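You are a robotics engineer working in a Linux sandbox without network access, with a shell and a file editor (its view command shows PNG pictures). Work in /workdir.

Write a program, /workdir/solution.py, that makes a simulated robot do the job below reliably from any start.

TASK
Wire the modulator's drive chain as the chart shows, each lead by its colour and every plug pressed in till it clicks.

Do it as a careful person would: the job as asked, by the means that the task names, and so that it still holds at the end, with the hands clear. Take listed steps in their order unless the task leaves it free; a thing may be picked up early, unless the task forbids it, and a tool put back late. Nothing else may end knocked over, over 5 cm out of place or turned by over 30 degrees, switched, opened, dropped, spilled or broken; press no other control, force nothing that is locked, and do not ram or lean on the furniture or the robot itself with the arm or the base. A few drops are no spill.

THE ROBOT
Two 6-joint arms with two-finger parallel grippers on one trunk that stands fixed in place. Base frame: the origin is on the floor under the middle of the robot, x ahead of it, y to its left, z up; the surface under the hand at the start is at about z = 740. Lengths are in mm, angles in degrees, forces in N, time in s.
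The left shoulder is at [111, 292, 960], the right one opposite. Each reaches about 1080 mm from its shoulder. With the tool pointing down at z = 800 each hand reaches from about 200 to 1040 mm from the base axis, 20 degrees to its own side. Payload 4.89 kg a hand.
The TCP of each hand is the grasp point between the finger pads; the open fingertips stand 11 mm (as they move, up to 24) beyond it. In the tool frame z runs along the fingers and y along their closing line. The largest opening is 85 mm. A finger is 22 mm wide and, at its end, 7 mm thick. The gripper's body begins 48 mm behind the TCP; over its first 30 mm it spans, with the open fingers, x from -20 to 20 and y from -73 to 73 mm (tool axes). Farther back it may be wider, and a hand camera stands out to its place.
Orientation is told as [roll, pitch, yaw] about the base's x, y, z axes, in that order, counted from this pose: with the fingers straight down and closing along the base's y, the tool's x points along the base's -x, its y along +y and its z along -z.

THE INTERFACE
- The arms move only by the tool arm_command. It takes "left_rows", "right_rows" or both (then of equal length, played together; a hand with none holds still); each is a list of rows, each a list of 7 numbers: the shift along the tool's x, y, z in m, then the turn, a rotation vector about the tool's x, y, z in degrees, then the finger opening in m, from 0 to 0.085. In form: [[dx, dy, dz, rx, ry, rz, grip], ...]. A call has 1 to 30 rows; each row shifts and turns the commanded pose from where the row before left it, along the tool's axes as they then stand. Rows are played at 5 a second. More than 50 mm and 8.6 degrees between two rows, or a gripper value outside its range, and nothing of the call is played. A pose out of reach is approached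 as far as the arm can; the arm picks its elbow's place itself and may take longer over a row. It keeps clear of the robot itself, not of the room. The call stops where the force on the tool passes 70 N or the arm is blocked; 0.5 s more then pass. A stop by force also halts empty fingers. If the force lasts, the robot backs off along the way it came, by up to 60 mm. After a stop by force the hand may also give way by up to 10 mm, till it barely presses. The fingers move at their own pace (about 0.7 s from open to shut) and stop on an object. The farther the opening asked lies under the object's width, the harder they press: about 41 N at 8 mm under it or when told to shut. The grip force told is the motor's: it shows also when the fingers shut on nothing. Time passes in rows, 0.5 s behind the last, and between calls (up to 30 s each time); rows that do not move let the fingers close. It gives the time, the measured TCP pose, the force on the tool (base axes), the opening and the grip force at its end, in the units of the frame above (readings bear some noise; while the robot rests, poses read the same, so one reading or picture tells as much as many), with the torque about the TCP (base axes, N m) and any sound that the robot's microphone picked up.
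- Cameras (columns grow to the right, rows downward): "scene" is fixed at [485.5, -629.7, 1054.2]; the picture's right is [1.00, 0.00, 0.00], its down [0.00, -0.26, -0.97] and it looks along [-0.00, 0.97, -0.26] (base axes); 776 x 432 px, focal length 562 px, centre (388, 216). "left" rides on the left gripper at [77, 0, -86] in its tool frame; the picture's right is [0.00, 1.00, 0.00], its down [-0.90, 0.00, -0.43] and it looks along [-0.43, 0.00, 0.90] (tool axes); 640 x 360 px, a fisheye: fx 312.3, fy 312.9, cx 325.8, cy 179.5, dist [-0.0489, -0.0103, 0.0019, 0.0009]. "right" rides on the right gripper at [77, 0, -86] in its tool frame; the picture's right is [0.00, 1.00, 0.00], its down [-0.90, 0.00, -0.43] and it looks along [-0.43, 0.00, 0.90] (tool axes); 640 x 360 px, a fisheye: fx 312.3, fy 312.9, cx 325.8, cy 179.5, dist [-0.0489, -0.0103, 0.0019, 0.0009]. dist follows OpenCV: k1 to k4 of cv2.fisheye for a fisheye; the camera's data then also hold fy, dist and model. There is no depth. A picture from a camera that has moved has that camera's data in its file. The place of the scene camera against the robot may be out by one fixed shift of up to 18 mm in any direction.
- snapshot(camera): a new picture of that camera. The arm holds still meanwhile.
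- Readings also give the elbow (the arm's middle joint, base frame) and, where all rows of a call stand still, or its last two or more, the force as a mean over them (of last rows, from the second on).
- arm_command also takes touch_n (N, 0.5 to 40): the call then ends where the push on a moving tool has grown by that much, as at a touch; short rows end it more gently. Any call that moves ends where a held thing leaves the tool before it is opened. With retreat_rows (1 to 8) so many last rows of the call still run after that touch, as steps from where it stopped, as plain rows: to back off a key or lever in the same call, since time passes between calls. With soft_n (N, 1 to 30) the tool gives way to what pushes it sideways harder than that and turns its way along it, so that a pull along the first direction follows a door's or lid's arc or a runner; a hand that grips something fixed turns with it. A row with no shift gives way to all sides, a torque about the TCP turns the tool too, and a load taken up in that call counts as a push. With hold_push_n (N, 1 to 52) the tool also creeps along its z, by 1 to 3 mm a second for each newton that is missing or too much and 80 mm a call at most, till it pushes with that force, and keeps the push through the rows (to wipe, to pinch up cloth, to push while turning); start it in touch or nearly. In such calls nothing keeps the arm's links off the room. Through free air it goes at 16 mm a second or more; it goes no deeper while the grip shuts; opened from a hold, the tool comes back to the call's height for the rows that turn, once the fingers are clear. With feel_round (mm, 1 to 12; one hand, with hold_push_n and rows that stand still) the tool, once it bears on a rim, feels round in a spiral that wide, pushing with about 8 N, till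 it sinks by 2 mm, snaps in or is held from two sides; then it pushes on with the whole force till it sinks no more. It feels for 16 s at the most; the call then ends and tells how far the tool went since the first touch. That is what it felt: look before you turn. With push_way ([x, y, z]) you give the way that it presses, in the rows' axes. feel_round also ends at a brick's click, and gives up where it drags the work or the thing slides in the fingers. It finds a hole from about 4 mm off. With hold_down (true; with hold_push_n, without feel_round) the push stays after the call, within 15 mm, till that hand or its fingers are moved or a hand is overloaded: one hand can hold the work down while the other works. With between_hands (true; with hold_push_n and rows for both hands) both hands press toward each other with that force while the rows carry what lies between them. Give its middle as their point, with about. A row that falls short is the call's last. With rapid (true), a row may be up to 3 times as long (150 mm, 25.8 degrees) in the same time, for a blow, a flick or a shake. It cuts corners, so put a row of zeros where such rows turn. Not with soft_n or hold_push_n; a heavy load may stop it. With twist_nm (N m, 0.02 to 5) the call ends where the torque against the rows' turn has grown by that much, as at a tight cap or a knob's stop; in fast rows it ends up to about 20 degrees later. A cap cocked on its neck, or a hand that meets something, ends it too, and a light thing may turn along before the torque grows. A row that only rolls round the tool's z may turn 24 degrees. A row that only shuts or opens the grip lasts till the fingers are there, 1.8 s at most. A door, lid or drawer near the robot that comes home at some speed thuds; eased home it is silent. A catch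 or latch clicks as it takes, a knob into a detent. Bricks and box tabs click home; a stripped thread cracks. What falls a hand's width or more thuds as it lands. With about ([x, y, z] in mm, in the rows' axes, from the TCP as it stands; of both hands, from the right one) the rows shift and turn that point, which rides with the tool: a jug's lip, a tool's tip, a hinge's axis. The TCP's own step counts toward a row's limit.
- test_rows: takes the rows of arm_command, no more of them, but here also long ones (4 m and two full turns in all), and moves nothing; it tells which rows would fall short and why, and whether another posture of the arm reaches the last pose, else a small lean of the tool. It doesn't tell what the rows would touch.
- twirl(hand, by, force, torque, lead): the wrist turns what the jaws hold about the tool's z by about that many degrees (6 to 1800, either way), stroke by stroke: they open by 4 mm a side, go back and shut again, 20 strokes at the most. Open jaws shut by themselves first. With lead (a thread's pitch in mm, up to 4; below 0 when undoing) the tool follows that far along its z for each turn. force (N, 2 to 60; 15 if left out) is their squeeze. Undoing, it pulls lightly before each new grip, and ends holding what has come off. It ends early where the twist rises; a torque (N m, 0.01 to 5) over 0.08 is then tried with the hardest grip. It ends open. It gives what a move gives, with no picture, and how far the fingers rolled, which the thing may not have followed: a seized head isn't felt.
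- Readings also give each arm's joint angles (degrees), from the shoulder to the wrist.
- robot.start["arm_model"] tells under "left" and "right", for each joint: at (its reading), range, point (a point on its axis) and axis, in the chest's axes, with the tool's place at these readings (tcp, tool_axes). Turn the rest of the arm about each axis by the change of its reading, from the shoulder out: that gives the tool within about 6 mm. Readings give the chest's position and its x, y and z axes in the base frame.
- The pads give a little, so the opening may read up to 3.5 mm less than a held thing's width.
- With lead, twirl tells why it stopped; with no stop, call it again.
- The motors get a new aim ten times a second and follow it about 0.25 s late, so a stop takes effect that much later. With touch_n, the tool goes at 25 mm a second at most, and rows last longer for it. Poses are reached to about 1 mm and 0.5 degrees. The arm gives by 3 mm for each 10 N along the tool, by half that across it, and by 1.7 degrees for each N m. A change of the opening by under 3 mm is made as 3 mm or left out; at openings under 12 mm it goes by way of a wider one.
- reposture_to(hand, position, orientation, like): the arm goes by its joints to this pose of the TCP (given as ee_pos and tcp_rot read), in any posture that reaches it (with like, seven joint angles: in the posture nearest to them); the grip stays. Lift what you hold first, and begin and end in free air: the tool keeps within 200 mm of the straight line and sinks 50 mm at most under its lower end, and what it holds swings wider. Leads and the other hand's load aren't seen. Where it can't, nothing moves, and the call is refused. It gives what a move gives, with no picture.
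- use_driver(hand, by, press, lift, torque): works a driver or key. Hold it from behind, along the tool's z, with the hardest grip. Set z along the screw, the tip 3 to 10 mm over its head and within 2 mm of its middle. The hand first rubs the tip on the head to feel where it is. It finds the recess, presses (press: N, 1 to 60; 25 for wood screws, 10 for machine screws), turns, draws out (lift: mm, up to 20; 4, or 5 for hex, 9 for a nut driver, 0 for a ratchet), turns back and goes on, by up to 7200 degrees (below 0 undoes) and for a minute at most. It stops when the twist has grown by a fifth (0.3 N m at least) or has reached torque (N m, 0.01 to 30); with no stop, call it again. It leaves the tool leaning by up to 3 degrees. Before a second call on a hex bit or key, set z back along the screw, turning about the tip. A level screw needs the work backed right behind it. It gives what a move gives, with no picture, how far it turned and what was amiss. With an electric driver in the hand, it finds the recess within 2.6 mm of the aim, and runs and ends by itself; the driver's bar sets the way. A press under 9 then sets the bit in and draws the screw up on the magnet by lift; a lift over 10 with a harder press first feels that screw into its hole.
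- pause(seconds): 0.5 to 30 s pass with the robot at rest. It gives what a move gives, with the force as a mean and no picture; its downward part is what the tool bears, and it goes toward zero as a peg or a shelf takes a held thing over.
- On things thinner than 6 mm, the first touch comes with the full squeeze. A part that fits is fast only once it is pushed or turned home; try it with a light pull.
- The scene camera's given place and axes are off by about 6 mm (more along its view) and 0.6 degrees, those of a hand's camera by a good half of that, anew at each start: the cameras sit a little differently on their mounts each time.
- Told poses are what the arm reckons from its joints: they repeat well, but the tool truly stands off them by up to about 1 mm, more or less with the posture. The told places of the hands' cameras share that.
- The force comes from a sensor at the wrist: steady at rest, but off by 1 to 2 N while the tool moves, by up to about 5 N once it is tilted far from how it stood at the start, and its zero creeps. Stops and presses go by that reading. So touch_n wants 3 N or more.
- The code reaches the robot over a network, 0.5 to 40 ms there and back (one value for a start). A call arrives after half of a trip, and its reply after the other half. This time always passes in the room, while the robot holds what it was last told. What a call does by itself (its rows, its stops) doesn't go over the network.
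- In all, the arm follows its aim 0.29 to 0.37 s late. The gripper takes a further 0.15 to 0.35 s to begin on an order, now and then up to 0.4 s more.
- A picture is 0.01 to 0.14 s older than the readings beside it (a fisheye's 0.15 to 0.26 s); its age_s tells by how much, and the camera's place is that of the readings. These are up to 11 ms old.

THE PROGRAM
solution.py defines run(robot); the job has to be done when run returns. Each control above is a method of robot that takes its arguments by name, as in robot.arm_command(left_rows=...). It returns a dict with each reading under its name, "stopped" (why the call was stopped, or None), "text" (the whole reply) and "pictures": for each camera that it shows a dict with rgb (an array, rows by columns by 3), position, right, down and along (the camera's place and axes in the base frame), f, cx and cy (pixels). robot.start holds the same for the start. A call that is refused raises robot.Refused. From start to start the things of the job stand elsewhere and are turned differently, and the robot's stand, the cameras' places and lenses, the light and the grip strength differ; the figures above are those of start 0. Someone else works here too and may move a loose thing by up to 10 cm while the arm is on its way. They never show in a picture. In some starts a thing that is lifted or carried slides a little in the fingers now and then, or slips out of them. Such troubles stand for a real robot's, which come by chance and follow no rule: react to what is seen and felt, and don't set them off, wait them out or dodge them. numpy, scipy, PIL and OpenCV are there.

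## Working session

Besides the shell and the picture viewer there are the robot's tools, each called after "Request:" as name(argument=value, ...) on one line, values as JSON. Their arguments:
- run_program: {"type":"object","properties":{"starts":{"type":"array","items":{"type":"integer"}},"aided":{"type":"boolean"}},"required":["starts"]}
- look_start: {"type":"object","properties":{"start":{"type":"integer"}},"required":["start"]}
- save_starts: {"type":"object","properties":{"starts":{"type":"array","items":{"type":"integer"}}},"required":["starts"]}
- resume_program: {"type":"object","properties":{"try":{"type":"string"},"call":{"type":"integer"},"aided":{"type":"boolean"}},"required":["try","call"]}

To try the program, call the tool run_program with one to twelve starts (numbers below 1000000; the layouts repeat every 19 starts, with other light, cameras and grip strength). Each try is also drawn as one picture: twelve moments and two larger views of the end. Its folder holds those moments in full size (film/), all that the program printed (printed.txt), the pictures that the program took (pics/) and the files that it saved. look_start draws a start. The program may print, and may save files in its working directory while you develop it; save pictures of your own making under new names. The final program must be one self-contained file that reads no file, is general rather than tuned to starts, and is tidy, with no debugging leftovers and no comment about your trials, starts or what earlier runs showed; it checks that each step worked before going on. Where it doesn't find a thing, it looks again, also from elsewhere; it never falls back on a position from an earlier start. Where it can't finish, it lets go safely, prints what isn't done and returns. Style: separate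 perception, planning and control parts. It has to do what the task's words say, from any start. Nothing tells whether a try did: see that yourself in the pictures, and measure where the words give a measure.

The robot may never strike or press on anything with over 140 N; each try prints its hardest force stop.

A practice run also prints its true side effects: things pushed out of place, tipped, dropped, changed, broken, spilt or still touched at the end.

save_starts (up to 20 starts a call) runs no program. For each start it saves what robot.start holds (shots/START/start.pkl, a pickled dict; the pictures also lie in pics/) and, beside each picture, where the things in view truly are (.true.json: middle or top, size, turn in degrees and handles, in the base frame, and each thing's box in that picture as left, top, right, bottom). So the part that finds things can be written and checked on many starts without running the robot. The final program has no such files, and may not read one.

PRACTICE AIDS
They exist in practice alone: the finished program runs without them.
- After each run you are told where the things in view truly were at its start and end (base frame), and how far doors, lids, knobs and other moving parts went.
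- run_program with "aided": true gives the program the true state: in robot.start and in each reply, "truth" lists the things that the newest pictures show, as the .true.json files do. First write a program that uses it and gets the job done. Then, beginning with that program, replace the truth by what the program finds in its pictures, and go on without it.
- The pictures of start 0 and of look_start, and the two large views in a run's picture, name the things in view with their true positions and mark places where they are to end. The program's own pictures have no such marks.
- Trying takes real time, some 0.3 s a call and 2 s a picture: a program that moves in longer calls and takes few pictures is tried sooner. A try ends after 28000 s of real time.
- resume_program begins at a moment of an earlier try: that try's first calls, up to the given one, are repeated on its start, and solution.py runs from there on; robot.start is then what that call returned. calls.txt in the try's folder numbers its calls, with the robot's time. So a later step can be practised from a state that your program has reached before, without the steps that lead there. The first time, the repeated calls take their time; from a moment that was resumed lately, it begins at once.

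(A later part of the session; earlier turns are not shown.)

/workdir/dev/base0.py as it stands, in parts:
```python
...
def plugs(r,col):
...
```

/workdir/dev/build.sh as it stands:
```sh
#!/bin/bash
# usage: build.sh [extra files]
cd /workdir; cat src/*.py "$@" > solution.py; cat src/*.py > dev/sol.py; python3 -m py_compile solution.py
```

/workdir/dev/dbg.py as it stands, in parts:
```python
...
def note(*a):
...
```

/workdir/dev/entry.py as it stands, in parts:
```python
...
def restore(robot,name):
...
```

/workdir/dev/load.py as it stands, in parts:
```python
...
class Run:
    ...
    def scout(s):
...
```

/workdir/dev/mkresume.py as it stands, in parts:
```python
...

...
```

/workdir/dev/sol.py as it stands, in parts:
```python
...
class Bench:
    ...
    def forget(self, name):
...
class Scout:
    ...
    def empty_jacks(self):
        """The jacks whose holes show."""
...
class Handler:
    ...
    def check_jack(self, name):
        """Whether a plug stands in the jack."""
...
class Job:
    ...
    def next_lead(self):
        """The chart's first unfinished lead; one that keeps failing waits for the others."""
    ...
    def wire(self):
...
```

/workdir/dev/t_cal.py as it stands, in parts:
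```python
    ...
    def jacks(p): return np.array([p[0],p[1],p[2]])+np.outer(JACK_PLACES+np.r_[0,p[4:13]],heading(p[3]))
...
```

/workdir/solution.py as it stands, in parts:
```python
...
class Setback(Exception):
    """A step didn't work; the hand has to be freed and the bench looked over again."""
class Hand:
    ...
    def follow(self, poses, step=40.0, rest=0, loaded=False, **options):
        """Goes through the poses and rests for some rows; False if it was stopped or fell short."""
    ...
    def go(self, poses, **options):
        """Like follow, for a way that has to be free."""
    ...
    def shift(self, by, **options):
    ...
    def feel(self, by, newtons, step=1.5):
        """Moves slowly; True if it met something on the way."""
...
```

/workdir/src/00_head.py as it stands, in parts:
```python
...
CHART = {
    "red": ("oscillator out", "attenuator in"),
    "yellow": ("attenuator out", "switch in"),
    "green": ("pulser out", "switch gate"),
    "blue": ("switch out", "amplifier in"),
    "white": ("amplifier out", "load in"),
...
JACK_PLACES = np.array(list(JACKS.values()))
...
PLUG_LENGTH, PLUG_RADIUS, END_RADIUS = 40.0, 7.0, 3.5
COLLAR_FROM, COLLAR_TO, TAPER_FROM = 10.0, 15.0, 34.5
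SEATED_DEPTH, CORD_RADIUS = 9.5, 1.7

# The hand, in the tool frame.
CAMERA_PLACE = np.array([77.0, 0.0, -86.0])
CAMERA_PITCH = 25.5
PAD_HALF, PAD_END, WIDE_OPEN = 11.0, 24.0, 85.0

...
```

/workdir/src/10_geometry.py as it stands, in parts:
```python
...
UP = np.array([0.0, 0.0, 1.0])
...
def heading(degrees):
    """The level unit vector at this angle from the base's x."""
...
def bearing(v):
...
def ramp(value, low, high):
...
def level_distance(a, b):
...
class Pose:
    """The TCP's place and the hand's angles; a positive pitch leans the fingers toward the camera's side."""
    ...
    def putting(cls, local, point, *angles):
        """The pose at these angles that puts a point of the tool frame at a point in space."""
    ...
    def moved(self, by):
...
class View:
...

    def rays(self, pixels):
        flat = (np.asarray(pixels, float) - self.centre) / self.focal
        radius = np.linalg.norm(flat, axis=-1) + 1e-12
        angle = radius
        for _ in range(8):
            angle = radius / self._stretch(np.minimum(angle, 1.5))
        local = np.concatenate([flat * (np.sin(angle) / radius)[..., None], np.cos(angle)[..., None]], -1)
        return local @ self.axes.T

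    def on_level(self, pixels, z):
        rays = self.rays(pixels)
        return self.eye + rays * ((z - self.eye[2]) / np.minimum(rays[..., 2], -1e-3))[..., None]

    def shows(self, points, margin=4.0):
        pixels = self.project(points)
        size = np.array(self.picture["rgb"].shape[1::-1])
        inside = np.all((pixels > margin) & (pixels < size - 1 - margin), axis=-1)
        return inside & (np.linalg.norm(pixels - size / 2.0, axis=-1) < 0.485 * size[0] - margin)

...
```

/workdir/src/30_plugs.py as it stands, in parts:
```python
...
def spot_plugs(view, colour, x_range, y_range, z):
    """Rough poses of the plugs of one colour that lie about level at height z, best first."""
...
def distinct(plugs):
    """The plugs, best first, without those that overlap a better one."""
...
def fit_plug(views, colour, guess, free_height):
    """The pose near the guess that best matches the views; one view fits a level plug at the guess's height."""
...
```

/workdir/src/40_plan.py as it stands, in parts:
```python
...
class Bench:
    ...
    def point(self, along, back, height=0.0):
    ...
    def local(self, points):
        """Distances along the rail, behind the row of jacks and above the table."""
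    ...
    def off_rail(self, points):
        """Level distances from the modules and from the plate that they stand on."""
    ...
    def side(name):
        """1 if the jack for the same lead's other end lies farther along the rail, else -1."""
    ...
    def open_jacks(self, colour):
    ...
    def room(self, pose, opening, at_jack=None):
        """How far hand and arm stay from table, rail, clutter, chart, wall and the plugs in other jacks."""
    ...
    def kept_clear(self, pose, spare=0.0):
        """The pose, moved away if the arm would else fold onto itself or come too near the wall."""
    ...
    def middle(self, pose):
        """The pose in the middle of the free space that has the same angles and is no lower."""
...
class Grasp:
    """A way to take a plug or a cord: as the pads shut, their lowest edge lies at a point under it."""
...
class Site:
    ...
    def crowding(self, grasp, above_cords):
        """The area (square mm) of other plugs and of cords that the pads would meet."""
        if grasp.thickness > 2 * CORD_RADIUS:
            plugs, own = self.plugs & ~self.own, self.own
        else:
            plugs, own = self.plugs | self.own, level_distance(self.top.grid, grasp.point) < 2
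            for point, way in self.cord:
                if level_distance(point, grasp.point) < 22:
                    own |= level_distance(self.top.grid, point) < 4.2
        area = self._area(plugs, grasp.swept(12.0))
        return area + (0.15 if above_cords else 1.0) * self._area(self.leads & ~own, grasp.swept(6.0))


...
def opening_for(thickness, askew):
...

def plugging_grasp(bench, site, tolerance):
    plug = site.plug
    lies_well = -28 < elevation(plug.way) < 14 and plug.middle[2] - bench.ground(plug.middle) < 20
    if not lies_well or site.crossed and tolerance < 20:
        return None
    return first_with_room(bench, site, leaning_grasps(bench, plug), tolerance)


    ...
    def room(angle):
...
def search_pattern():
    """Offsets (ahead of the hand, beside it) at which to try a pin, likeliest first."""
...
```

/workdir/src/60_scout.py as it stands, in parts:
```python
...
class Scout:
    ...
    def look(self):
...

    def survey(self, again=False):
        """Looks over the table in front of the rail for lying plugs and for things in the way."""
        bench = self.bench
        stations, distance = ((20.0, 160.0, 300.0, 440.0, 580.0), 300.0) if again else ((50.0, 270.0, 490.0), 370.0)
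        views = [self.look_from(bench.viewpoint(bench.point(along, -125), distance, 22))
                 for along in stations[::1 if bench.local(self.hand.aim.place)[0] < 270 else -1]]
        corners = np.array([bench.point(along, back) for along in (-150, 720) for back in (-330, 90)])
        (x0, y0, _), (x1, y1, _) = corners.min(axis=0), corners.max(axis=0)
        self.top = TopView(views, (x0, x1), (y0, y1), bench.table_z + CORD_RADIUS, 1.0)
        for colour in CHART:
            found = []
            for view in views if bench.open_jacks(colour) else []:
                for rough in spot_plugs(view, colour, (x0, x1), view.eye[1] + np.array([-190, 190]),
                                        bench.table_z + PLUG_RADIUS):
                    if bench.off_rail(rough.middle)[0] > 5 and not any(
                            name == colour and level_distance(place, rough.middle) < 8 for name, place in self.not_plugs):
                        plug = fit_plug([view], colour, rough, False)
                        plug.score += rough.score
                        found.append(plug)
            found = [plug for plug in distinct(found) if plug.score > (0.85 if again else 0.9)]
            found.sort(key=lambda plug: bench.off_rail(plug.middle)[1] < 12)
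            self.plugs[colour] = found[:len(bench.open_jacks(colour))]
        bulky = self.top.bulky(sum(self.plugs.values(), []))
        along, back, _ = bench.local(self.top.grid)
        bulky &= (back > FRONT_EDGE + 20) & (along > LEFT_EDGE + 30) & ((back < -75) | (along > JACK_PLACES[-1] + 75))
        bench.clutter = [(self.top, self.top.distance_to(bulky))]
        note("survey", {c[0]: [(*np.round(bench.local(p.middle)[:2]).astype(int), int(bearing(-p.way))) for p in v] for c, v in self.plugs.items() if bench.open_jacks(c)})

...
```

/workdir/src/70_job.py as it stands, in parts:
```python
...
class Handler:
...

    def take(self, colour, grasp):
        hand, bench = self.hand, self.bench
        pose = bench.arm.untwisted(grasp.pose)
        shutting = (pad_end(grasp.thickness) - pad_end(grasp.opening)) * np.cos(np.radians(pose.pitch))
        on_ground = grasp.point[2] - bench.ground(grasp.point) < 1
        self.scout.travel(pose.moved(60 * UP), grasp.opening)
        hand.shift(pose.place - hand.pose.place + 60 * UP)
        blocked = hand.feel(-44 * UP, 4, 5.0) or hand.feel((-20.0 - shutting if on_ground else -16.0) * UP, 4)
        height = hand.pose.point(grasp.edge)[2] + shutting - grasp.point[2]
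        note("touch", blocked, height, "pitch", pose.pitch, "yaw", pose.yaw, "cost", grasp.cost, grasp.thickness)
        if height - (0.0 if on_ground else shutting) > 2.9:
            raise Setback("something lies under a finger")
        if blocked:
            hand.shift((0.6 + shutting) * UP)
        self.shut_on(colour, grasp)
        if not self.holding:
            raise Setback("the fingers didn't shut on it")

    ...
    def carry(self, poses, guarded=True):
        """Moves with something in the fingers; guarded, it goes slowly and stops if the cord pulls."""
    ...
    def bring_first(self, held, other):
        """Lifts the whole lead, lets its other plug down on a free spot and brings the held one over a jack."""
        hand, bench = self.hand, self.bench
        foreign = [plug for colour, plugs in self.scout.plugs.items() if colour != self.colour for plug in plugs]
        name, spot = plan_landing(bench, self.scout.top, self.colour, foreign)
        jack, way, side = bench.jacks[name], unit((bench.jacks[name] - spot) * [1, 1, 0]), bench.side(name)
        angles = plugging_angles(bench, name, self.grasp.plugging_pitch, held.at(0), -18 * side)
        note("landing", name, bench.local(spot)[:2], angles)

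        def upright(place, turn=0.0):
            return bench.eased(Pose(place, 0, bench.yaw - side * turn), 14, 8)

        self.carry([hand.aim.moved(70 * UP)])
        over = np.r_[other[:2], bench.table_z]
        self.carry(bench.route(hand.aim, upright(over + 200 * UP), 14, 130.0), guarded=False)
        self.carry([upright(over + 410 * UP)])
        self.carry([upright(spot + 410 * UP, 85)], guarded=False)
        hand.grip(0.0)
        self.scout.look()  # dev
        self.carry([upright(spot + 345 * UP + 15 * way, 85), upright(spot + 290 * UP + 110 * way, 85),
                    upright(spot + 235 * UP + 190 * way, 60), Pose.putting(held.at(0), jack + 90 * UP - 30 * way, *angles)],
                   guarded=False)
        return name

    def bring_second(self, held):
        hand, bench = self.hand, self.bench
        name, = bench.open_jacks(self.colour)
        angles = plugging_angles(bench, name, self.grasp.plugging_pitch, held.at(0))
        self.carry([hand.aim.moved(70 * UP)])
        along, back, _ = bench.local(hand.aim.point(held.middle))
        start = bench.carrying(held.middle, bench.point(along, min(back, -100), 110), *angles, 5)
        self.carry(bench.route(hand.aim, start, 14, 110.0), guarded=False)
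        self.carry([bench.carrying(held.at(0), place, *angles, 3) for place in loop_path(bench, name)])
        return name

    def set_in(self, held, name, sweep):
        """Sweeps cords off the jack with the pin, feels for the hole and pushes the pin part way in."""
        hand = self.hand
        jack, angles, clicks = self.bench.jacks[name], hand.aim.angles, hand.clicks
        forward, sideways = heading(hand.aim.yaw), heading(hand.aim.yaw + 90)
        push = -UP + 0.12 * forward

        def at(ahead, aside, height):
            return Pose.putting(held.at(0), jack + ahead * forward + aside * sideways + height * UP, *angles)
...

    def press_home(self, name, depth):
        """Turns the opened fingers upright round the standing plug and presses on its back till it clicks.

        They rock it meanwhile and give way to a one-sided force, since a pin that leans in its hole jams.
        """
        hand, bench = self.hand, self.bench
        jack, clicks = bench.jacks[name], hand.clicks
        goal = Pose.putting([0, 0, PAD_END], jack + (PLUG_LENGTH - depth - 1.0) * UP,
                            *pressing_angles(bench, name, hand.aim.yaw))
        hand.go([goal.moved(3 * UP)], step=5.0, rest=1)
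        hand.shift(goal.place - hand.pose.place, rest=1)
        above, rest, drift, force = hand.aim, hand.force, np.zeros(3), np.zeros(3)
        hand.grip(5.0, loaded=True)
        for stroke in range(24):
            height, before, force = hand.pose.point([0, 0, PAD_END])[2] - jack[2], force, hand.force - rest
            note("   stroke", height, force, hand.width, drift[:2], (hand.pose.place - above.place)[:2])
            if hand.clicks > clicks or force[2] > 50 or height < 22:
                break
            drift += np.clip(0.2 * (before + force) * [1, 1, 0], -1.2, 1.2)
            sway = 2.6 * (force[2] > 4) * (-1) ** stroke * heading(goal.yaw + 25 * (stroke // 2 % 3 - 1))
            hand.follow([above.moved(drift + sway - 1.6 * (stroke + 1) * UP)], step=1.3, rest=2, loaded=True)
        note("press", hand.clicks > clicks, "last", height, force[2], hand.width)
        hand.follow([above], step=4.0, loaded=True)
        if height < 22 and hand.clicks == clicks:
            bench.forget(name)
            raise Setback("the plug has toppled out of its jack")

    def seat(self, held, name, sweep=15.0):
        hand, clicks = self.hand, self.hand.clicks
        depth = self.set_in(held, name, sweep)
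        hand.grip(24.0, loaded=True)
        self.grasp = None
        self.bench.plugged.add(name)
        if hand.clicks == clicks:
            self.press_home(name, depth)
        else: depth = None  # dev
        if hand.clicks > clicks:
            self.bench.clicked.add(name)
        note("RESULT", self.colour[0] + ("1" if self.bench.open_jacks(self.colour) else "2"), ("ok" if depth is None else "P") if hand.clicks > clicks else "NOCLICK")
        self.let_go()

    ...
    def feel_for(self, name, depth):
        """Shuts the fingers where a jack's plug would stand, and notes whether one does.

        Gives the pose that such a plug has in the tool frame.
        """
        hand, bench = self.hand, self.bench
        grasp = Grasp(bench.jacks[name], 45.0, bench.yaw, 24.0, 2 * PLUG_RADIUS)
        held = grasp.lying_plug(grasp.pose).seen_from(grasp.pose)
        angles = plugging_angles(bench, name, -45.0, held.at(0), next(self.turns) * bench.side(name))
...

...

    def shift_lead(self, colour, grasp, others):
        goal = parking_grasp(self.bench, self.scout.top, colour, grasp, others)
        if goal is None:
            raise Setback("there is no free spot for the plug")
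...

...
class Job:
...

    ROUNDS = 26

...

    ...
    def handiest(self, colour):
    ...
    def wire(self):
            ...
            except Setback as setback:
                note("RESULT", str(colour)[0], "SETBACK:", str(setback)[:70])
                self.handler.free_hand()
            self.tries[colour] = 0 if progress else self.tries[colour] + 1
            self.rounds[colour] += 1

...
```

Request:
resume_program(try="014_start13", call=178)

```text
start 13: the program ran to its end; ended at 439 s after 17 calls; force stops 0; side effects: none; picture: runs/019_start13/film.png
truly, at the start (base frame, mm): blue coax lead middle [559.0, 461.0, 743.0]; blue coax plug middle [490.0, 543.0, 747.0], turned -104.0 degrees; blue coax plug middle [477.0, 492.0, 747.0], turned -104.0 degrees; red coax lead middle [563.0, 309.0, 742.0]; red coax plug middle [493.0, 358.0, 747.0], turned -119.0 degrees; red coax plug middle [466.0, 311.0, 747.0], turned -119.0 degrees; white coax lead middle [581.0, 173.0, 743.0]; white coax plug middle [507.0, 170.0, 747.0], turned -70.0 degrees; white coax plug middle [525.0, 119.0, 747.0], turned -70.0 degrees; green coax lead middle [564.0, 42.0, 743.0]; green coax plug middle [482.0, 41.0, 747.0], turned -91.0 degrees; green coax plug middle [481.0, -13.0, 747.0], turned -91.0 degrees; yellow coax lead middle [441.0, 9.0, 742.0]; yellow coax plug middle [380.0, 89.0, 747.0], turned -84.0 degrees; yellow coax plug middle [386.0, 35.0, 747.0], turned -84.0 degrees; slotted holder middle [548.0, -190.0, 757.0], turned -90.0 degrees
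truly, at the end (base frame, mm): blue coax lead middle [559.0, 461.0, 743.0]; blue coax plug middle [490.0, 543.0, 747.0], turned -104.0 degrees; blue coax plug middle [477.0, 492.0, 747.0], turned -104.0 degrees; red coax lead middle [711.0, 201.0, 788.0]; red coax plug middle [663.0, 223.0, 787.0], turned -99.0 degrees; red coax plug middle [663.0, 150.0, 787.0], turned -75.0 degrees; white coax lead middle [581.0, 173.0, 743.0]; white coax plug middle [507.0, 170.0, 747.0], turned -70.0 degrees; white coax plug middle [525.0, 119.0, 747.0], turned -70.0 degrees; green coax lead middle [564.0, 43.0, 743.0]; green coax plug middle [482.0, 41.0, 747.0], turned -91.0 degrees; green coax plug middle [482.0, -1.0, 747.0], turned -101.0 degrees; yellow coax lead middle [668.0, 219.0, 804.0]; yellow coax plug middle [664.0, 110.0, 786.0], turned -96.0 degrees; yellow coax plug middle [663.0, 335.0, 787.0], turned -117.0 degrees; wiring chart middle [903.0, 245.0, 873.0], turned -93.0 degrees
014_start13 405.6 1;
```

Request:
resume_program(try="014_start14", call=192)

```text
start 14: the program ran to its end; ended at 457 s after 17 calls; force stops 0; side effects: none; picture: runs/020_start14/film.png
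truly, at the start (base frame, mm): blue coax lead middle [431.0, 489.0, 743.0]; blue coax plug middle [329.0, 479.0, 747.0], turned -69.0 degrees; blue coax plug middle [348.0, 429.0, 747.0], turned -69.0 degrees; red coax lead middle [463.0, 327.0, 743.0]; red coax plug middle [364.0, 354.0, 747.0], turned -90.0 degrees; red coax plug middle [364.0, 300.0, 747.0], turned -90.0 degrees; white coax lead middle [498.0, 162.0, 742.0]; white coax plug middle [417.0, 181.0, 747.0], turned -112.0 degrees; white coax plug middle [397.0, 132.0, 747.0], turned -112.0 degrees; green coax lead middle [517.0, 42.0, 742.0]; green coax plug middle [448.0, 49.0, 747.0], turned -110.0 degrees; green coax plug middle [429.0, -1.0, 747.0], turned -110.0 degrees; yellow coax lead middle [490.0, -141.0, 743.0]; yellow coax plug middle [408.0, -87.0, 747.0], turned -117.0 degrees; yellow coax plug middle [384.0, -135.0, 747.0], turned -117.0 degrees; slotted holder middle [598.0, -190.0, 757.0], turned -90.0 degrees
truly, at the end (base frame, mm): blue coax lead middle [431.0, 489.0, 743.0]; blue coax plug middle [329.0, 479.0, 747.0], turned -69.0 degrees; blue coax plug middle [348.0, 429.0, 747.0], turned -69.0 degrees; red coax lead middle [667.0, 192.0, 787.0]; red coax plug middle [613.0, 222.0, 786.0], turned -123.0 degrees; red coax plug middle [613.0, 150.0, 788.0], turned -71.0 degrees; white coax lead middle [498.0, 161.0, 743.0]; white coax plug middle [417.0, 181.0, 747.0], turned -114.0 degrees; white coax plug middle [397.0, 132.0, 747.0], turned -112.0 degrees; green coax lead middle [517.0, 42.0, 742.0]; green coax plug middle [448.0, 49.0, 747.0], turned -110.0 degrees; green coax plug middle [429.0, -1.0, 747.0], turned -110.0 degrees; yellow coax lead middle [657.0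, 223.0, 802.0]; yellow coax plug middle [613.0, 335.0, 787.0], turned -115.0 degrees; yellow coax plug middle [614.0, 110.0, 787.0], turned -23.0 degrees; wiring chart middle [852.0, 279.0, 873.0], turned -96.0 degrees
014_start14 423.8 1;
```

```bash
cd /workdir && for r in 017_start24 018_start24 019_start13 020_start14; do echo $r; grep -E "stroke" runs/$r/log.txt | cut -d' ' -f7- | tail -7; done
```

```text
017_start24
stroke 34.3 [-0.56 0.38 7.3] 2.3 [-0.08 0.15] [-0.01 -0.05]
stroke 34.3 [-2.9 1.55 10.8] 2.3 [-0.27 0.36] [1.09 -0.05]
stroke 33.9 [1.62 -0.28 13.2] 2.3 [-0.95 0.75] [-2.9 0.45]
stroke 33.4 [-2.8 1.19 15.1] 2.3 [-1.20 1.00] [0.99 0.55]
stroke 32.7 [1.45 -0.23 17.0] 2.3 [-1.44 1.18] [-2.9 0.25]
stroke 32.2 [-2.7 1.10 19.4] 2.3 [-1.72 1.37] [-0.01 -0.65]
stroke 29.8 [0.97 -1.67 17.3] 2.3 [-1.96 1.55] [-2.6 2.4]
018_start24
stroke 33.9 [-0.44 0.25 6.3] 6.1 [0.04 -0.00] [-0.21 -0.15]
stroke 32.9 [-2.6 -1.12 8.5] 6.8 [-0.10 0.08] [1.69 1.05]
stroke 32.9 [2.0 0.62 11.4] 6.8 [-0.70 -0.09] [-2.1 -1.75]
stroke 33.0 [-0.88 -2.0 13.6] 6.5 [-0.82 -0.19] [0.09 0.95]
stroke 33.2 [0.90 1.27 18.2] 4.2 [-0.59 -0.47] [-0.81 -2.6]
stroke 33.2 [-4.7 -0.95 22.3] 2.3 [-0.58 -0.63] [1.99 -0.85]
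stroke 30.1 [1.64 0.45 17.1] 2.7 [-1.34 -0.56] [-2.4 -1.05]
019_start13
stroke 35.0 [1.19 -0.02 12.4] 2.3 [-0.42 0.13] [-1.09 -1.02]
stroke 34.5 [-2.6 -0.46 15.9] 2.3 [-0.47 0.20] [2.2 -0.42]
stroke 34.5 [0.79 -0.17 16.2] 2.3 [-0.76 0.11] [-1.09 -1.92]
stroke 33.9 [-3.4 2.1 22.0] 2.3 [-1.13 -0.02] [2.1 -1.92]
stroke 33.7 [0.96 -1.23 22.3] 2.7 [-1.65 0.36] [-1.29 -0.52]
stroke 33.3 [-4.6 -0.06 25.9] 2.3 [-2.1 0.53] [1.71 -1.02]
stroke 29.7 [1.47 -0.21 20.8] 2.3 [-2.9 0.27] [-2.6 -0.92]
020_start14
stroke 35.7 [1.39 0.47 11.3] 2.0 [0.74 0.79] [-1.28 0.88]
stroke 35.1 [-2.7 0.60 14.9] 2.0 [0.86 1.05] [2.9 2.1]
stroke 35.1 [1.12 1.09 16.9] 2.0 [0.59 1.26] [-0.48 0.18]
stroke 34.8 [-3.1 1.03 18.6] 2.0 [0.27 1.60] [2.6 0.28]
stroke 34.5 [1.06 -0.75 22.6] 2.0 [-0.13 2.0] [-0.88 2.7]
stroke 34.0 [-4.1 0.62 25.6] 2.0 [-0.53 2.1] [2.1 1.78]
stroke 29.9 [0.07 0.37 20.1] 2.0 [-1.13 2.1] [-2.6 1.38]
```

```bash
cd /workdir && cat > dev/body.py <<'EOF'
def run(robot):
    job=restore(robot,'016_start30'); b=job.bench
    b.plugged={'attenuator in'}; b.clicked={'attenuator in'}
    def rounds(n):
        for _ in range(n):
            if job.next_lead()!='red': return
            job.ROUNDS=1; job.wire()
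    rounds(6)
    note('RESULT','--- checks')
    for name in ('oscillator out','attenuator in','attenuator out'): job.handler.check_jack(name)
    b.forget('oscillator out'); rounds(4)
    job.scout.empty_jacks()
EOF
python3 dev/mkresume.py dev/body.py 016_start30 && dev/build.sh dev/entry.py dev/dbg.py
```

```text
(no output)
```

Request:
resume_program(try="016_start30", call=181)

```text
start 30: the program ran to its end; ended at 880 s after 252 calls; force stops 0; side effects: none; picture: runs/021_start30/film.png
truly, at the start (base frame, mm): blue coax lead middle [440.0, 461.0, 743.0]; blue coax plug middle [367.0, 534.0, 747.0], turned -120.0 degrees; blue coax plug middle [340.0, 488.0, 747.0], turned -120.0 degrees; red coax lead middle [493.0, 368.0, 756.0]; red coax plug middle [435.0, 409.0, 747.0], turned -64.0 degrees; red coax plug middle [460.0, 361.0, 747.0], turned -63.0 degrees; white coax lead middle [384.0, 255.0, 743.0]; white coax plug middle [285.0, 226.0, 747.0], turned -58.0 degrees; white coax plug middle [314.0, 180.0, 747.0], turned -58.0 degrees; green coax lead middle [479.0, 106.0, 742.0]; green coax plug middle [419.0, 112.0, 747.0], turned -107.0 degrees; green coax plug middle [403.0, 61.0, 747.0], turned -107.0 degrees; yellow coax lead middle [444.0, -30.0, 748.0]; yellow coax plug middle [407.0, -8.0, 747.0], turned -95.0 degrees; yellow coax plug middle [403.0, -59.0, 747.0], turned -95.0 degrees; slotted holder middle [448.0, -140.0, 757.0], turned -90.0 degrees
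truly, at the end (base frame, mm): blue coax lead middle [440.0, 461.0, 743.0]; blue coax plug middle [367.0, 534.0, 747.0], turned -120.0 degrees; blue coax plug middle [340.0, 488.0, 747.0], turned -120.0 degrees; red coax lead middle [601.0, 229.0, 788.0]; red coax plug middle [563.0, 273.0, 787.0], turned 171.0 degrees; red coax plug middle [563.0, 200.0, 787.0], turned -58.0 degrees; white coax lead middle [384.0, 255.0, 743.0]; white coax plug middle [285.0, 226.0, 747.0], turned -58.0 degrees; white coax plug middle [314.0, 180.0, 747.0], turned -58.0 degrees; green coax lead middle [479.0, 106.0, 742.0]; green coax plug middle [419.0, 112.0, 747.0], turned -107.0 degrees; green coax plug middle [403.0, 61.0, 747.0], turned -107.0 degrees; yellow coax lead middle [444.0, -30.0, 748.0]; yellow coax plug middle [407.0, -8.0, 747.0], turned -95.0 degrees; yellow coax plug middle [403.0, -59.0, 747.0], turned -95.0 degrees; slotted holder middle [548.0, -140.0, 757.0], turned -90.0 degrees
r SETBACK: no plug lies there; r SETBACK: no plug lies there; felt oscillator out False; r anew; r1 P; r2 P; --- checks; felt oscillator out True; felt attenuator in True; felt attenuator out False; felt oscillator out True; r2 P;
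```

```bash
cd /workdir && sed -i 's/ROUNDS = 26/ROUNDS = 40/' src/70_job.py && cat > dev/final.py <<'EOF'
import glob,re,ast,builtins
text=''.join(open(f).read() for f in sorted(glob.glob('/workdir/src/*.py')))
lines=[l for l in text.split('\n') if not l.strip().startswith('note(') and not l.rstrip().endswith('# dev')]
text='\n'.join(lines); open('/workdir/solution.py','w').write(text)
tree=ast.parse(text)
assert 'note(' not in text and 'open(' not in text
words=re.findall(r'\w+',text)
names=set()
for n in ast.walk(tree):
    if isinstance(n,(ast.FunctionDef,ast.ClassDef)): names.add(n.name)
    if isinstance(n,ast.Name) and isinstance(n.ctx,ast.Store): names.add(n.id)
    if isinstance(n,ast.Attribute) and isinstance(n.ctx,ast.Store): names.add(n.attr)
    if isinstance(n,ast.arg): names.add(n.arg)
print('once only:',[n for n in names if words.count(n)==1])
for f in ast.walk(tree):
    if isinstance(f,ast.FunctionDef):
        st={n.id for n in ast.walk(f) if isinstance(n,ast.Name) and isinstance(n.ctx,ast.Store)}|{a.arg for a in f.args.args}
        ld={n.id for n in ast.walk(f) if isinstance(n,ast.Name) and isinstance(n.ctx,ast.Load)}
        if st-ld-{'_','self','cls'}: print('unused in',f.name,st-ld-{'_','self','cls'})
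allst={n.id for n in ast.walk(tree) if isinstance(n,ast.Name) and isinstance(n.ctx,ast.Store)}|names|set(dir(builtins))|{a.asname or a.name for n in ast.walk(tree) if isinstance(n,(ast.Import,ast.ImportFrom)) for a in n.names}|{h.name for h in ast.walk(tree) if isinstance(h,ast.ExceptHandler)}
print('undefined:',{n.id for n in ast.walk(tree) if isinstance(n,ast.Name)}-allst)
print(len(lines),'lines; long:',[(i+1,len(l)) for i,l in enumerate(lines) if len(l)>120])
EOF
python3 dev/final.py; sed -n '/^# The job/,$p' solution.py
```

```text
once only: ['CAMERA_PITCH', 'on_level']
unused in crowding {'way'}
undefined: set()
1510 lines; long: [(123, 121), (400, 121), (410, 126), (681, 121), (709, 129), (838, 122), (893, 124), (1089, 122), (1227, 124), (1276, 124), (1377, 123), (1441, 121)]
# The job
# ----------------------------------------------------------------------------------------------

class Job:
    """Works through the chart, and decides what to try next where a step didn't work."""

    ROUNDS = 40

    def __init__(self, robot):
        self.hand, self.idle_hand = Hand(robot, "left"), Hand(robot, "right")
        self.scout = Scout(self.hand, Arm(robot.start))
        self.bench = self.handler = None
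        self.tries, self.rounds = Counter(), Counter()
        self.random = np.random.default_rng(0).random

    def next_lead(self):
        """The chart's first unfinished lead; one that keeps failing waits for the others."""
        unfinished = [colour for colour in CHART if not self.bench.clicked >= set(CHART[colour])]
        return min(unfinished, key=lambda colour: self.rounds[colour] // 9, default=None)

    def grasp_for(self, site):
        """A grasp on a plug or None, and whether it will do for plugging in or only for shifting."""
        tries = self.tries[site.colour]
        grasp = plugging_grasp(self.bench, site, 8.0 + 5 * tries) if tries % 3 != 2 else None
        if grasp is not None:
            return grasp, True
        return shifting_grasp(self.bench, site, lambda: 8 * tries * self.random()), False

    def handiest(self, colour):
        def trouble(plug):
            grasp, direct = self.grasp_for(self.scout.site(colour, plug))
            return (300.0 if grasp is None else grasp.cost + 40 * (not direct)) + 15 * self.tries[colour] * self.random()

        plugs = self.scout.plugs[colour]
        return min(plugs, key=trouble) if len(plugs) > 1 else plugs[0]

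    def work_on(self, colour):
        """One step with a lead; True if that put a plug into a jack."""
        scout, handler, bench = self.scout, self.handler, self.bench
        taken = [name for name in CHART[colour] if name in bench.plugged]
        if not bench.clicked >= set(taken):
            handler.seat_again(next(name for name in taken if name not in bench.clicked))
            return True
        scout.survey()
        if not scout.plugs[colour]:
            scout.survey(again=True)
        if not scout.plugs[colour] and any(handler.check_jack(name) for name in bench.open_jacks(colour)):
            return False
        if taken and (not scout.plugs[colour] or self.tries[colour] % 5 == 4):
            handler.begin_anew(taken[0])
            return True
        if not scout.plugs[colour]:
            raise Setback("no plug of this lead is to be seen")
        rough = self.handiest(colour)
        others = [plug for plug in scout.plugs[colour] if plug is not rough]
        grasp, direct = self.grasp_for(scout.inspect(colour, rough))
        if grasp is None:
            raise Setback("the fingers can't get at the plug")
        if direct:
            handler.plug_in(colour, grasp, (others[0] if others else rough).at(60))
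        else:
            handler.shift_lead(colour, grasp, others)
        return direct

    def check_wiring(self):
        """Feels for the plug wherever a jack looks empty; True if all are in."""
        for name in self.scout.empty_jacks():
            self.handler.check_jack(name)
        return self.next_lead() is None

    def wire(self):
        for _ in range(self.ROUNDS):
            colour, progress = self.next_lead(), False
            try:
                if colour is not None:
                    progress = self.work_on(colour)
                elif self.check_wiring():
                    return
            except Setback as setback:
                self.handler.free_hand()
            self.tries[colour] = 0 if progress else self.tries[colour] + 1
            self.rounds[colour] += 1

    def run(self):
        try:
            self.idle_hand.follow([Pose([380, -560, 1080], 0, 0)])
            self.scout.find_rail()
            self.bench, self.handler = self.scout.bench, Handler(self.hand, self.scout)
            self.wire()
            self.scout.travel(self.bench.viewpoint(self.bench.point(250, -125), 370.0, 0), WIDE_OPEN)
        except Setback as setback:
            print("Stopped:", setback)
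            self.hand.grip(WIDE_OPEN / 2, loaded=True)
            self.hand.feel(80 * UP, 12, 5.0)
        undone = [name for name in JACKS if self.bench is None or name not in self.bench.clicked]
        print("Not plugged in: " + ", ".join(undone) if undone else "All five leads are plugged in.")


def run(robot):
    Job(robot).run()
```

```bash
cd /workdir && python3 - <<'EOF'
def sub(f,a,b):
    s=open(f).read(); assert s.count(a)==1,(f,a,s.count(a)); open(f,'w').write(s.replace(a,b))
sub('src/00_head.py','CAMERA_PITCH = 25.5\n','')
g='src/10_geometry.py'
s=open(g).read(); i=s.index('    def on_level'); k=s.index('    def shows'); s=s[:i]+s[k:]
open(g,'w').write(s)
sub('src/40_plan.py','for point, way in self.cord:\n                if level','for point, _ in self.cord:\n                if level')
sub('src/70_job.py','''                note("RESULT", str(colour)[0], "SETBACK:", str(setback)[:70])
''','''                note("RESULT", str(colour)[0], "SETBACK:", str(setback)[:70])
                print(f"Setback ({colour or 'last check'}): {setback}")
''')
EOF
python3 dev/final.py; awk 'length>120 {print FILENAME": "FNR": "$0}' src/*.py | grep -v "note("
```

```text
once only: ['rays']
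undefined: set()
1506 lines; long: [(122, 121), (395, 121), (405, 126), (676, 121), (704, 129), (833, 122), (888, 124), (1084, 122), (1222, 124), (1271, 124), (1372, 123), (1436, 121)]
src/10_geometry.py: 67:         return Pose(self.place + part * (other.place - self.place), *(self.angles + part * (other.angles - self.angles)))
src/30_plugs.py: 26:     neutral = ramp(reddish, -0.3, -0.2) * ramp(reddish, 0.1, 0.03) * ramp(bluish, -0.04, 0.04) * ramp(bluish, 0.45, 0.35)
src/30_plugs.py: 36:         "table": ramp(np.abs(reddish), 0.16, 0.1) * ramp(np.abs(bluish + 0.04), 0.22, 0.14) * ramp(blue - ground, -0.8, -0.6),
src/40_plan.py: 93:         return self.kept_clear(Pose(self.point(230, -145, max(pose.place[2] - self.table_z, 150.0)), *pose.angles), 30.0)
src/40_plan.py: 121:         routes = [[first, last, goal], [first, *(self.middle(Pose(higher, *pose.angles)) for pose in (start, goal)), last, goal]]
src/40_plan.py: 250:                     grasp = Grasp(point, pitch, bearing(way) - pin_turn + askew, opening_for(thickness, askew), thickness)
src/40_plan.py: 305:             cramped = bench.local(spot)[0] > JACK_PLACES[-1] + 20 or bench.room(Pose(spot + 410 * UP, 0, bench.yaw), 14) < 3
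src/60_scout.py: 73:                             name == colour and level_distance(place, rough.middle) < 8 for name, place in self.not_plugs):
src/70_job.py: 103:                     upright(spot + 235 * UP + 190 * way, 60), Pose.putting(held.at(0), jack + 90 * UP - 30 * way, *angles)],
src/70_job.py: 155:                 if hand.clicks > clicks or depth > SEATED_DEPTH + 1 or force[2] > np.interp(depth, [0.5, 3.5], [7.5, 17.0]):
src/70_job.py: 264:         self.carry([hand.aim.moved(35 * UP), hand.aim.moved(55 * UP + 40 * (bench.side(name) * bench.along + bench.back))])
src/70_job.py: 332:             return (300.0 if grasp is None else grasp.cost + 40 * (not direct)) + 15 * self.tries[colour] * self.random()
```

```bash
cd /workdir && python3 - <<'EOF'
def sub(f,a,b):
    s=open(f).read(); assert s.count(a)==1,(f,a,s.count(a)); open(f,'w').write(s.replace(a,b))
def between(f,a,b,new):
    s=open(f).read(); i=s.index(a); k=s.index(b,i); open(f,'w').write(s[:i]+new+s[k:])
g='src/10_geometry.py'
between(g,'    def rays','    def shows','')
sub(g,'''        return Pose(self.place + part * (other.place - self.place), *(self.angles + part * (other.angles - self.angles)))
''','''        angles = self.angles + part * (other.angles - self.angles)
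        return Pose(self.place + part * (other.place - self.place), *angles)
''')
f='src/30_plugs.py'
sub(f,'''    neutral = ramp(reddish, -0.3, -0.2) * ramp(reddish, 0.1, 0.03) * ramp(bluish, -0.04, 0.04) * ramp(bluish, 0.45, 0.35)
''','''    neutral = (ramp(reddish, -0.3, -0.2) * ramp(reddish, 0.1, 0.03)
               * ramp(bluish, -0.04, 0.04) * ramp(bluish, 0.45, 0.35))
''')
sub(f,'''        "table": ramp(np.abs(reddish), 0.16, 0.1) * ramp(np.abs(bluish + 0.04), 0.22, 0.14) * ramp(blue - ground, -0.8, -0.6),
    }
    maps["table"] = maps["table"] * (1.0 - maps["white"])
''','''    }
    maps["table"] = (ramp(np.abs(reddish), 0.16, 0.1) * ramp(np.abs(bluish + 0.04), 0.22, 0.14)
                     * ramp(blue - ground, -0.8, -0.6) * (1.0 - maps["white"]))
''')
p='src/40_plan.py'
sub(p,'''        return self.kept_clear(Pose(self.point(230, -145, max(pose.place[2] - self.table_z, 150.0)), *pose.angles), 30.0)
''','''        place = self.point(230, -145, max(pose.place[2] - self.table_z, 150.0))
        return self.kept_clear(Pose(place, *pose.angles), 30.0)
''')
sub(p,'''        routes = [[first, last, goal], [first, *(self.middle(Pose(higher, *pose.angles)) for pose in (start, goal)), last, goal]]
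''','''        detour = [self.middle(Pose(higher, *pose.angles)) for pose in (start, goal)]
        routes = [[first, last, goal], [first, *detour, last, goal]]
''')
sub(p,'''                    grasp = Grasp(point, pitch, bearing(way) - pin_turn + askew, opening_for(thickness, askew), thickness)
''','''                    yaw = bearing(way) - pin_turn + askew
                    grasp = Grasp(point, pitch, yaw, opening_for(thickness, askew), thickness)
''')
sub(p,'''            cramped = bench.local(spot)[0] > JACK_PLACES[-1] + 20 or bench.room(Pose(spot + 410 * UP, 0, bench.yaw), 14) < 3
''','''            cramped = (bench.local(spot)[0] > JACK_PLACES[-1] + 20
                       or bench.room(Pose(spot + HANGING_HEIGHT * UP, 0, bench.yaw), PLUG_WIDTH) < 3)
''')
h='src/00_head.py'
sub(h,'''SEATED_DEPTH, CORD_RADIUS = 9.5, 1.7
''','''SEATED_DEPTH, CORD_RADIUS = 9.5, 1.7
PLUG_WIDTH, CORD_WIDTH = 2 * PLUG_RADIUS, 2 * CORD_RADIUS

# Held by one plug at this height above the table, a lead hangs free.
HANGING_HEIGHT = 410.0
''')
s='src/60_scout.py'
between(s,'''        for colour in CHART:
            found = []''','''        bulky = self.top.bulky''','''        for colour in CHART:
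            wanted = len(bench.open_jacks(colour))
            found = self._lying_plugs(views, colour, (x0, x1)) if wanted else []
            found = [plug for plug in found if plug.score > (0.85 if again else 0.9)]
            self.plugs[colour] = sorted(found, key=lambda plug: bench.off_rail(plug.middle)[1] < 12)[:wanted]
''')
sub(s,'''    def survey(self, again=False):''','''    def _lying_plugs(self, views, colour, x_range):
        """The plugs of one colour that seem to lie on the table, best first."""
        bench, found = self.bench, []
        refuted = [place for name, place in self.not_plugs if name == colour]
        for view in views:
            y_range = view.eye[1] + np.array([-190, 190])
            for rough in spot_plugs(view, colour, x_range, y_range, bench.table_z + PLUG_RADIUS):
                if bench.off_rail(rough.middle)[0] > 5 and all(level_distance(p, rough.middle) >= 8 for p in refuted):
                    found.append(fit_plug([view], colour, rough, False))
                    found[-1].score += rough.score
        return distinct(found)

    def survey(self, again=False):''')
j='src/70_job.py'
sub(j,'''        self.carry([upright(spot + 345 * UP + 15 * way, 85), upright(spot + 290 * UP + 110 * way, 85),
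                    upright(spot + 235 * UP + 190 * way, 60), Pose.putting(held.at(0), jack + 90 * UP - 30 * way, *angles)],
                   guarded=False)
''','''        descent = [upright(spot + height * UP + ahead * way, turn)
                   for height, ahead, turn in ((345, 15, 85), (290, 110, 85), (235, 190, 60))]
        self.carry([*descent, Pose.putting(held.at(0), jack + 90 * UP - 30 * way, *angles)], guarded=False)
''')
sub(j,'upright(over + 410 * UP)','upright(over + HANGING_HEIGHT * UP)')
sub(j,'upright(spot + 410 * UP, 85)','upright(spot + HANGING_HEIGHT * UP, 85)')
sub(j,'''        self.carry([hand.aim.moved(35 * UP), hand.aim.moved(55 * UP + 40 * (bench.side(name) * bench.along + bench.back))])
''','''        aside = 40 * (bench.side(name) * bench.along + bench.back)
        self.carry([hand.aim.moved(35 * UP), hand.aim.moved(55 * UP + aside)])
''')
sub(j,'''            return (300.0 if grasp is None else grasp.cost + 40 * (not direct)) + 15 * self.tries[colour] * self.random()
''','''            cost = 300.0 if grasp is None else grasp.cost + 40 * (not direct)
            return cost + 15 * self.tries[colour] * self.random()
''')
between(j,'    def set_in(','    def press_home','''    def probe(self, held, surface):
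        """Pushes the pin down, giving way sideways, till it meets a firm resistance; gives how deep it went.

        Where the pin has entered the hole, the hand is left resting there without pushing.
        """
        hand = self.hand
        push = -UP + 0.12 * heading(hand.aim.yaw)
        above, rest, clicks, force = hand.aim, hand.force, hand.clicks, np.zeros(3)
        for step in [4.0] + 11 * [1.5]:
            give = np.clip(0.2 * force * [1, 1, 0], -1.0, 1.0)
            hand.shift(step * push + give, step=1.5, rest=2, loaded=True)
            depth, force = surface - hand.pose.point(held.at(0))[2], hand.force - rest
            note("   push", depth, force)
            firm = force[2] > np.interp(depth, [0.5, 3.5], [7.5, 17.0])
            if firm or hand.clicks > clicks or depth > SEATED_DEPTH + 1:
                break
        note(" probe", "[0 0]", "depth", depth, "force", force)
        if hand.clicks > clicks or depth > 2.6:
            hand.shift(-0.3 * max(force[2] - 2, 0.0) * push, rest=1, loaded=True)
            return min(depth, SEATED_DEPTH - 1)
        hand.follow([above], step=3.0, loaded=True)
        return None

    def set_in(self, held, name, sweep):
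        """Touches the module's top with the pin, sweeps cords off the jack, and tries round it for the hole."""
        hand = self.hand
        jack, angles = self.bench.jacks[name], hand.aim.angles
        forward, sideways = heading(hand.aim.yaw), heading(hand.aim.yaw + 90)

        def at(ahead, aside, height):
            return Pose.putting(held.at(0), jack + ahead * forward + aside * sideways + height * UP, *angles)

        top = np.inf
        for start in ((-15, 0), (-9, 9), (-9, -9)):
            self.carry([at(*start, 14)])
            if hand.feel(-20 * UP, 4, 1.2):
                top = min(top, hand.pose.point(held.at(0))[2] - jack[2])
            if top < 2.2:
                break
        note("top", top)
        if abs(top) > 6:
            raise Setback("the plug has slid in the fingers")
        sag = hand.aim.place - hand.pose.place
        ring = [start] + [(-sweep * x, 8 * y) for x, y, _ in map(heading, range(0, 391, 30))]
        hand.follow([at(*offset, top + 1.3).moved(sag) for offset in ring], step=5.0, touch_n=4.5)
        self.scout.look()  # dev
        for offset in search_pattern():
            goal = at(*offset, top + 2.0)
            self.carry([goal.moved(hand.aim.place - hand.pose.place)], guarded=False)
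            hand.shift(goal.place - hand.pose.place, rest=2)
            note("  offset", offset)
            depth = self.probe(held, jack[2] + top)
            if depth is not None:
                return depth
        raise Setback("the pin didn't find the hole")

''')
sub(j,'''        """Pushes the pin down, giving way sideways, till it meets a firm resistance; gives how deep it went.

        Where the pin has entered the hole, the hand is left resting there without pushing.
        """''','''        """Pushes the pin down, giving way sideways, till it meets a firm resistance.

        In the hole, the hand rests there and the pin's depth is given; else the hand goes back up and None is.
        """''')
import re,glob
for f in (p,j):
    t=open(f).read()
    t=t.replace('2 * PLUG_RADIUS','PLUG_WIDTH').replace('2 * CORD_RADIUS','CORD_WIDTH')
    t=t.replace('side * turn), 14, 8)','side * turn), PLUG_WIDTH, 8)').replace('200 * UP), 14, 130.0)','200 * UP), PLUG_WIDTH, 130.0)').replace('start, 14, 110.0)','start, PLUG_WIDTH, 110.0)')
    open(f,'w').write(t)
sub(j,'''    def bring_second(self, held):
''','''    def bring_second(self, held):
        """Carries a lead's second plug over the rail and back to its jack."""
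''')
sub(j,'''    def take(self, colour, grasp):
''','''    def take(self, colour, grasp):
        """Feels down with the open fingers to the grasp's height, and shuts them."""
''')
sub(j,'''    def seat(self, held, name, sweep=15.0):
''','''    def seat(self, held, name, sweep=15.0):
        """Sets the held plug into a jack, presses it home unless it has clicked already, and lets go."""
''')
sub(j,'''    def shift_lead(self, colour, grasp, others):
''','''    def shift_lead(self, colour, grasp, others):
        """Moves a plug to a spot where it can be taken for plugging in."""
''')
sub(j,'''    def handiest(self, colour):
''','''    def handiest(self, colour):
        """The lead's plug that is easiest to take; after setbacks, chance has a growing say."""
''')
sub(p,'''def plugging_grasp(bench, site, tolerance):
''','''def plugging_grasp(bench, site, tolerance):
    """A leaning grasp on the site's plug, if the plug lies well for one."""
''')
EOF
python3 dev/final.py; sed -n '/^class Handler/,/^    def probe/p' solution.py
```

```text
once only: []
undefined: set()
1528 lines; long: []
class Handler:
    """Takes, carries, sets down and plugs in; a step that doesn't work raises Setback."""

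    def __init__(self, hand, scout):
        self.hand, self.scout, self.bench = hand, scout, scout.bench
        self.grasp = self.colour = None
        self.turns = cycle((-18, 0, 18))

    @property
    def holding(self):
        return self.grasp is not None and self.hand.width > self.grasp.thickness - 3

    def shut_on(self, colour, grasp):
        """Shuts the fingers and gives the width that they came to; unless that is the thing's, they open again."""
        hand = self.hand
        hand.grip(0.0, loaded=True)
        width = hand.width
        if grasp.thickness - 3 < width < grasp.thickness + 2:
            self.grasp, self.colour = grasp, colour
        else:
            hand.grip(grasp.opening, loaded=True)
        return width

    def take(self, colour, grasp):
        """Feels down with the open fingers to the grasp's height, and shuts them."""
        hand, bench = self.hand, self.bench
        pose = bench.arm.untwisted(grasp.pose)
        shutting = (pad_end(grasp.thickness) - pad_end(grasp.opening)) * np.cos(np.radians(pose.pitch))
        on_ground = grasp.point[2] - bench.ground(grasp.point) < 1
        self.scout.travel(pose.moved(60 * UP), grasp.opening)
        hand.shift(pose.place - hand.pose.place + 60 * UP)
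        blocked = hand.feel(-44 * UP, 4, 5.0) or hand.feel((-20.0 - shutting if on_ground else -16.0) * UP, 4)
        height = hand.pose.point(grasp.edge)[2] + shutting - grasp.point[2]
        if height - (0.0 if on_ground else shutting) > 2.9:
            raise Setback("something lies under a finger")
        if blocked:
            hand.shift((0.6 + shutting) * UP)
        self.shut_on(colour, grasp)
        if not self.holding:
            raise Setback("the fingers didn't shut on it")

    def held_plug(self):
        """The plug's pose in the tool frame, as the camera sees it between the fingers."""
        guess = self.grasp.lying_plug(self.hand.pose)
        plug = fit_held_plug(self.scout.look(), self.colour, guess)
        further = (plug.middle - guess.middle) @ guess.way
        if plug.score < 0.14 or not -5 < further < 4:
            raise Setback("the plug doesn't sit well in the fingers")
        return plug.seen_from(self.hand.pose)

    def carry(self, poses, guarded=True):
        """Moves with something in the fingers; guarded, it goes slowly and stops if the cord pulls."""
        hand = self.hand
        poses = [self.bench.arm.untwisted(pose) for pose in poses]
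        tilt = max(abs(pose.pitch - hand.aim.pitch) for pose in poses)
        hand.go(poses, rest=1, step=20.0, **({"touch_n": 5.0 + tilt / 15.0} if guarded else {}))
        if not self.holding:
            raise Setback("it slipped out of the fingers")

    def set_down(self, goal):
        hand, bench = self.hand, self.bench
        line = np.linspace(hand.aim.place, goal.pose.place, 12)
        height = 150.0 if bench.off_rail(line)[0].min() < 25 else 85.0
        self.carry(bench.route(hand.aim, goal.pose.moved(35 * UP), goal.thickness, height))
        hand.feel(-22 * UP, 4, 4.0) or hand.feel(-16 * UP, 3.5)
        hand.shift(1.0 * UP)
        self.let_go()

    def let_go(self):
        hand = self.hand
        hand.grip(min(max(hand.width + 9.0, 16.0), WIDE_OPEN), loaded=True)
        self.grasp = None
        hand.feel(60 * UP, 12, 5.0)

    def bring_first(self, held, other):
        """Lifts the whole lead, lets its other plug down on a free spot and brings the held one over a jack."""
        hand, bench = self.hand, self.bench
        foreign = [plug for colour, plugs in self.scout.plugs.items() if colour != self.colour for plug in plugs]
        name, spot = plan_landing(bench, self.scout.top, self.colour, foreign)
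        jack, way, side = bench.jacks[name], unit((bench.jacks[name] - spot) * [1, 1, 0]), bench.side(name)
        angles = plugging_angles(bench, name, self.grasp.plugging_pitch, held.at(0), -18 * side)

        def upright(place, turn=0.0):
            return bench.eased(Pose(place, 0, bench.yaw - side * turn), PLUG_WIDTH, 8)

        self.carry([hand.aim.moved(70 * UP)])
        over = np.r_[other[:2], bench.table_z]
        self.carry(bench.route(hand.aim, upright(over + 200 * UP), PLUG_WIDTH, 130.0), guarded=False)
        self.carry([upright(over + HANGING_HEIGHT * UP)])
        self.carry([upright(spot + HANGING_HEIGHT * UP, 85)], guarded=False)
        hand.grip(0.0)
        descent = [upright(spot + height * UP + ahead * way, turn)
                   for height, ahead, turn in ((345, 15, 85), (290, 110, 85), (235, 190, 60))]
        self.carry([*descent, Pose.putting(held.at(0), jack + 90 * UP - 30 * way, *angles)], guarded=False)
        return name

    def bring_second(self, held):
        """Carries a lead's second plug over the rail and back to its jack."""
        hand, bench = self.hand, self.bench
        name, = bench.open_jacks(self.colour)
        angles = plugging_angles(bench, name, self.grasp.plugging_pitch, held.at(0))
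        self.carry([hand.aim.moved(70 * UP)])
        along, back, _ = bench.local(hand.aim.point(held.middle))
        start = bench.carrying(held.middle, bench.point(along, min(back, -100), 110), *angles, 5)
        self.carry(bench.route(hand.aim, start, PLUG_WIDTH, 110.0), guarded=False)
        self.carry([bench.carrying(held.at(0), place, *angles, 3) for place in loop_path(bench, name)])
        return name

    def probe(self, held, surface):
```

```bash
cd /workdir && cat src/*.py > dev/sol.py && cd dev && timeout 550 python3 t_survey.py 014_start9 2>&1 | tail -5
```

```text
red 2 miss 0 false 0 [1.47 1.47 1.48]
yellow 4 miss 0 false 0 [1.28 1.28 1.39]
green 4 miss 0 false 0 [1.28 1.28 1.29]
blue 6 miss 0 false 0 [1.01 1.02 1.11]
white 10 miss 0 false 0 [1.02 1.03 1.15]
```

```bash
cd /workdir && python3 - <<'EOF'
j='src/70_job.py'; s=open(j).read()
a='''        hand.feel(-22 * UP, 4, 4.0) or hand.feel(-16 * UP, 3.5)
'''
assert a in s
open(j,'w').write(s.replace(a,'''        if not hand.feel(-22 * UP, 4, 4.0):
            hand.feel(-16 * UP, 3.5)
'''))
EOF
python3 dev/final.py; python3 -m py_compile solution.py && cp solution.py old/final1.py && cp -r src old/src5; md5sum solution.py
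```

```text
once only: []
undefined: set()
1529 lines; long: []
7aa0741c4a78dc5d312aa82e9f4aa8bf  solution.py
```

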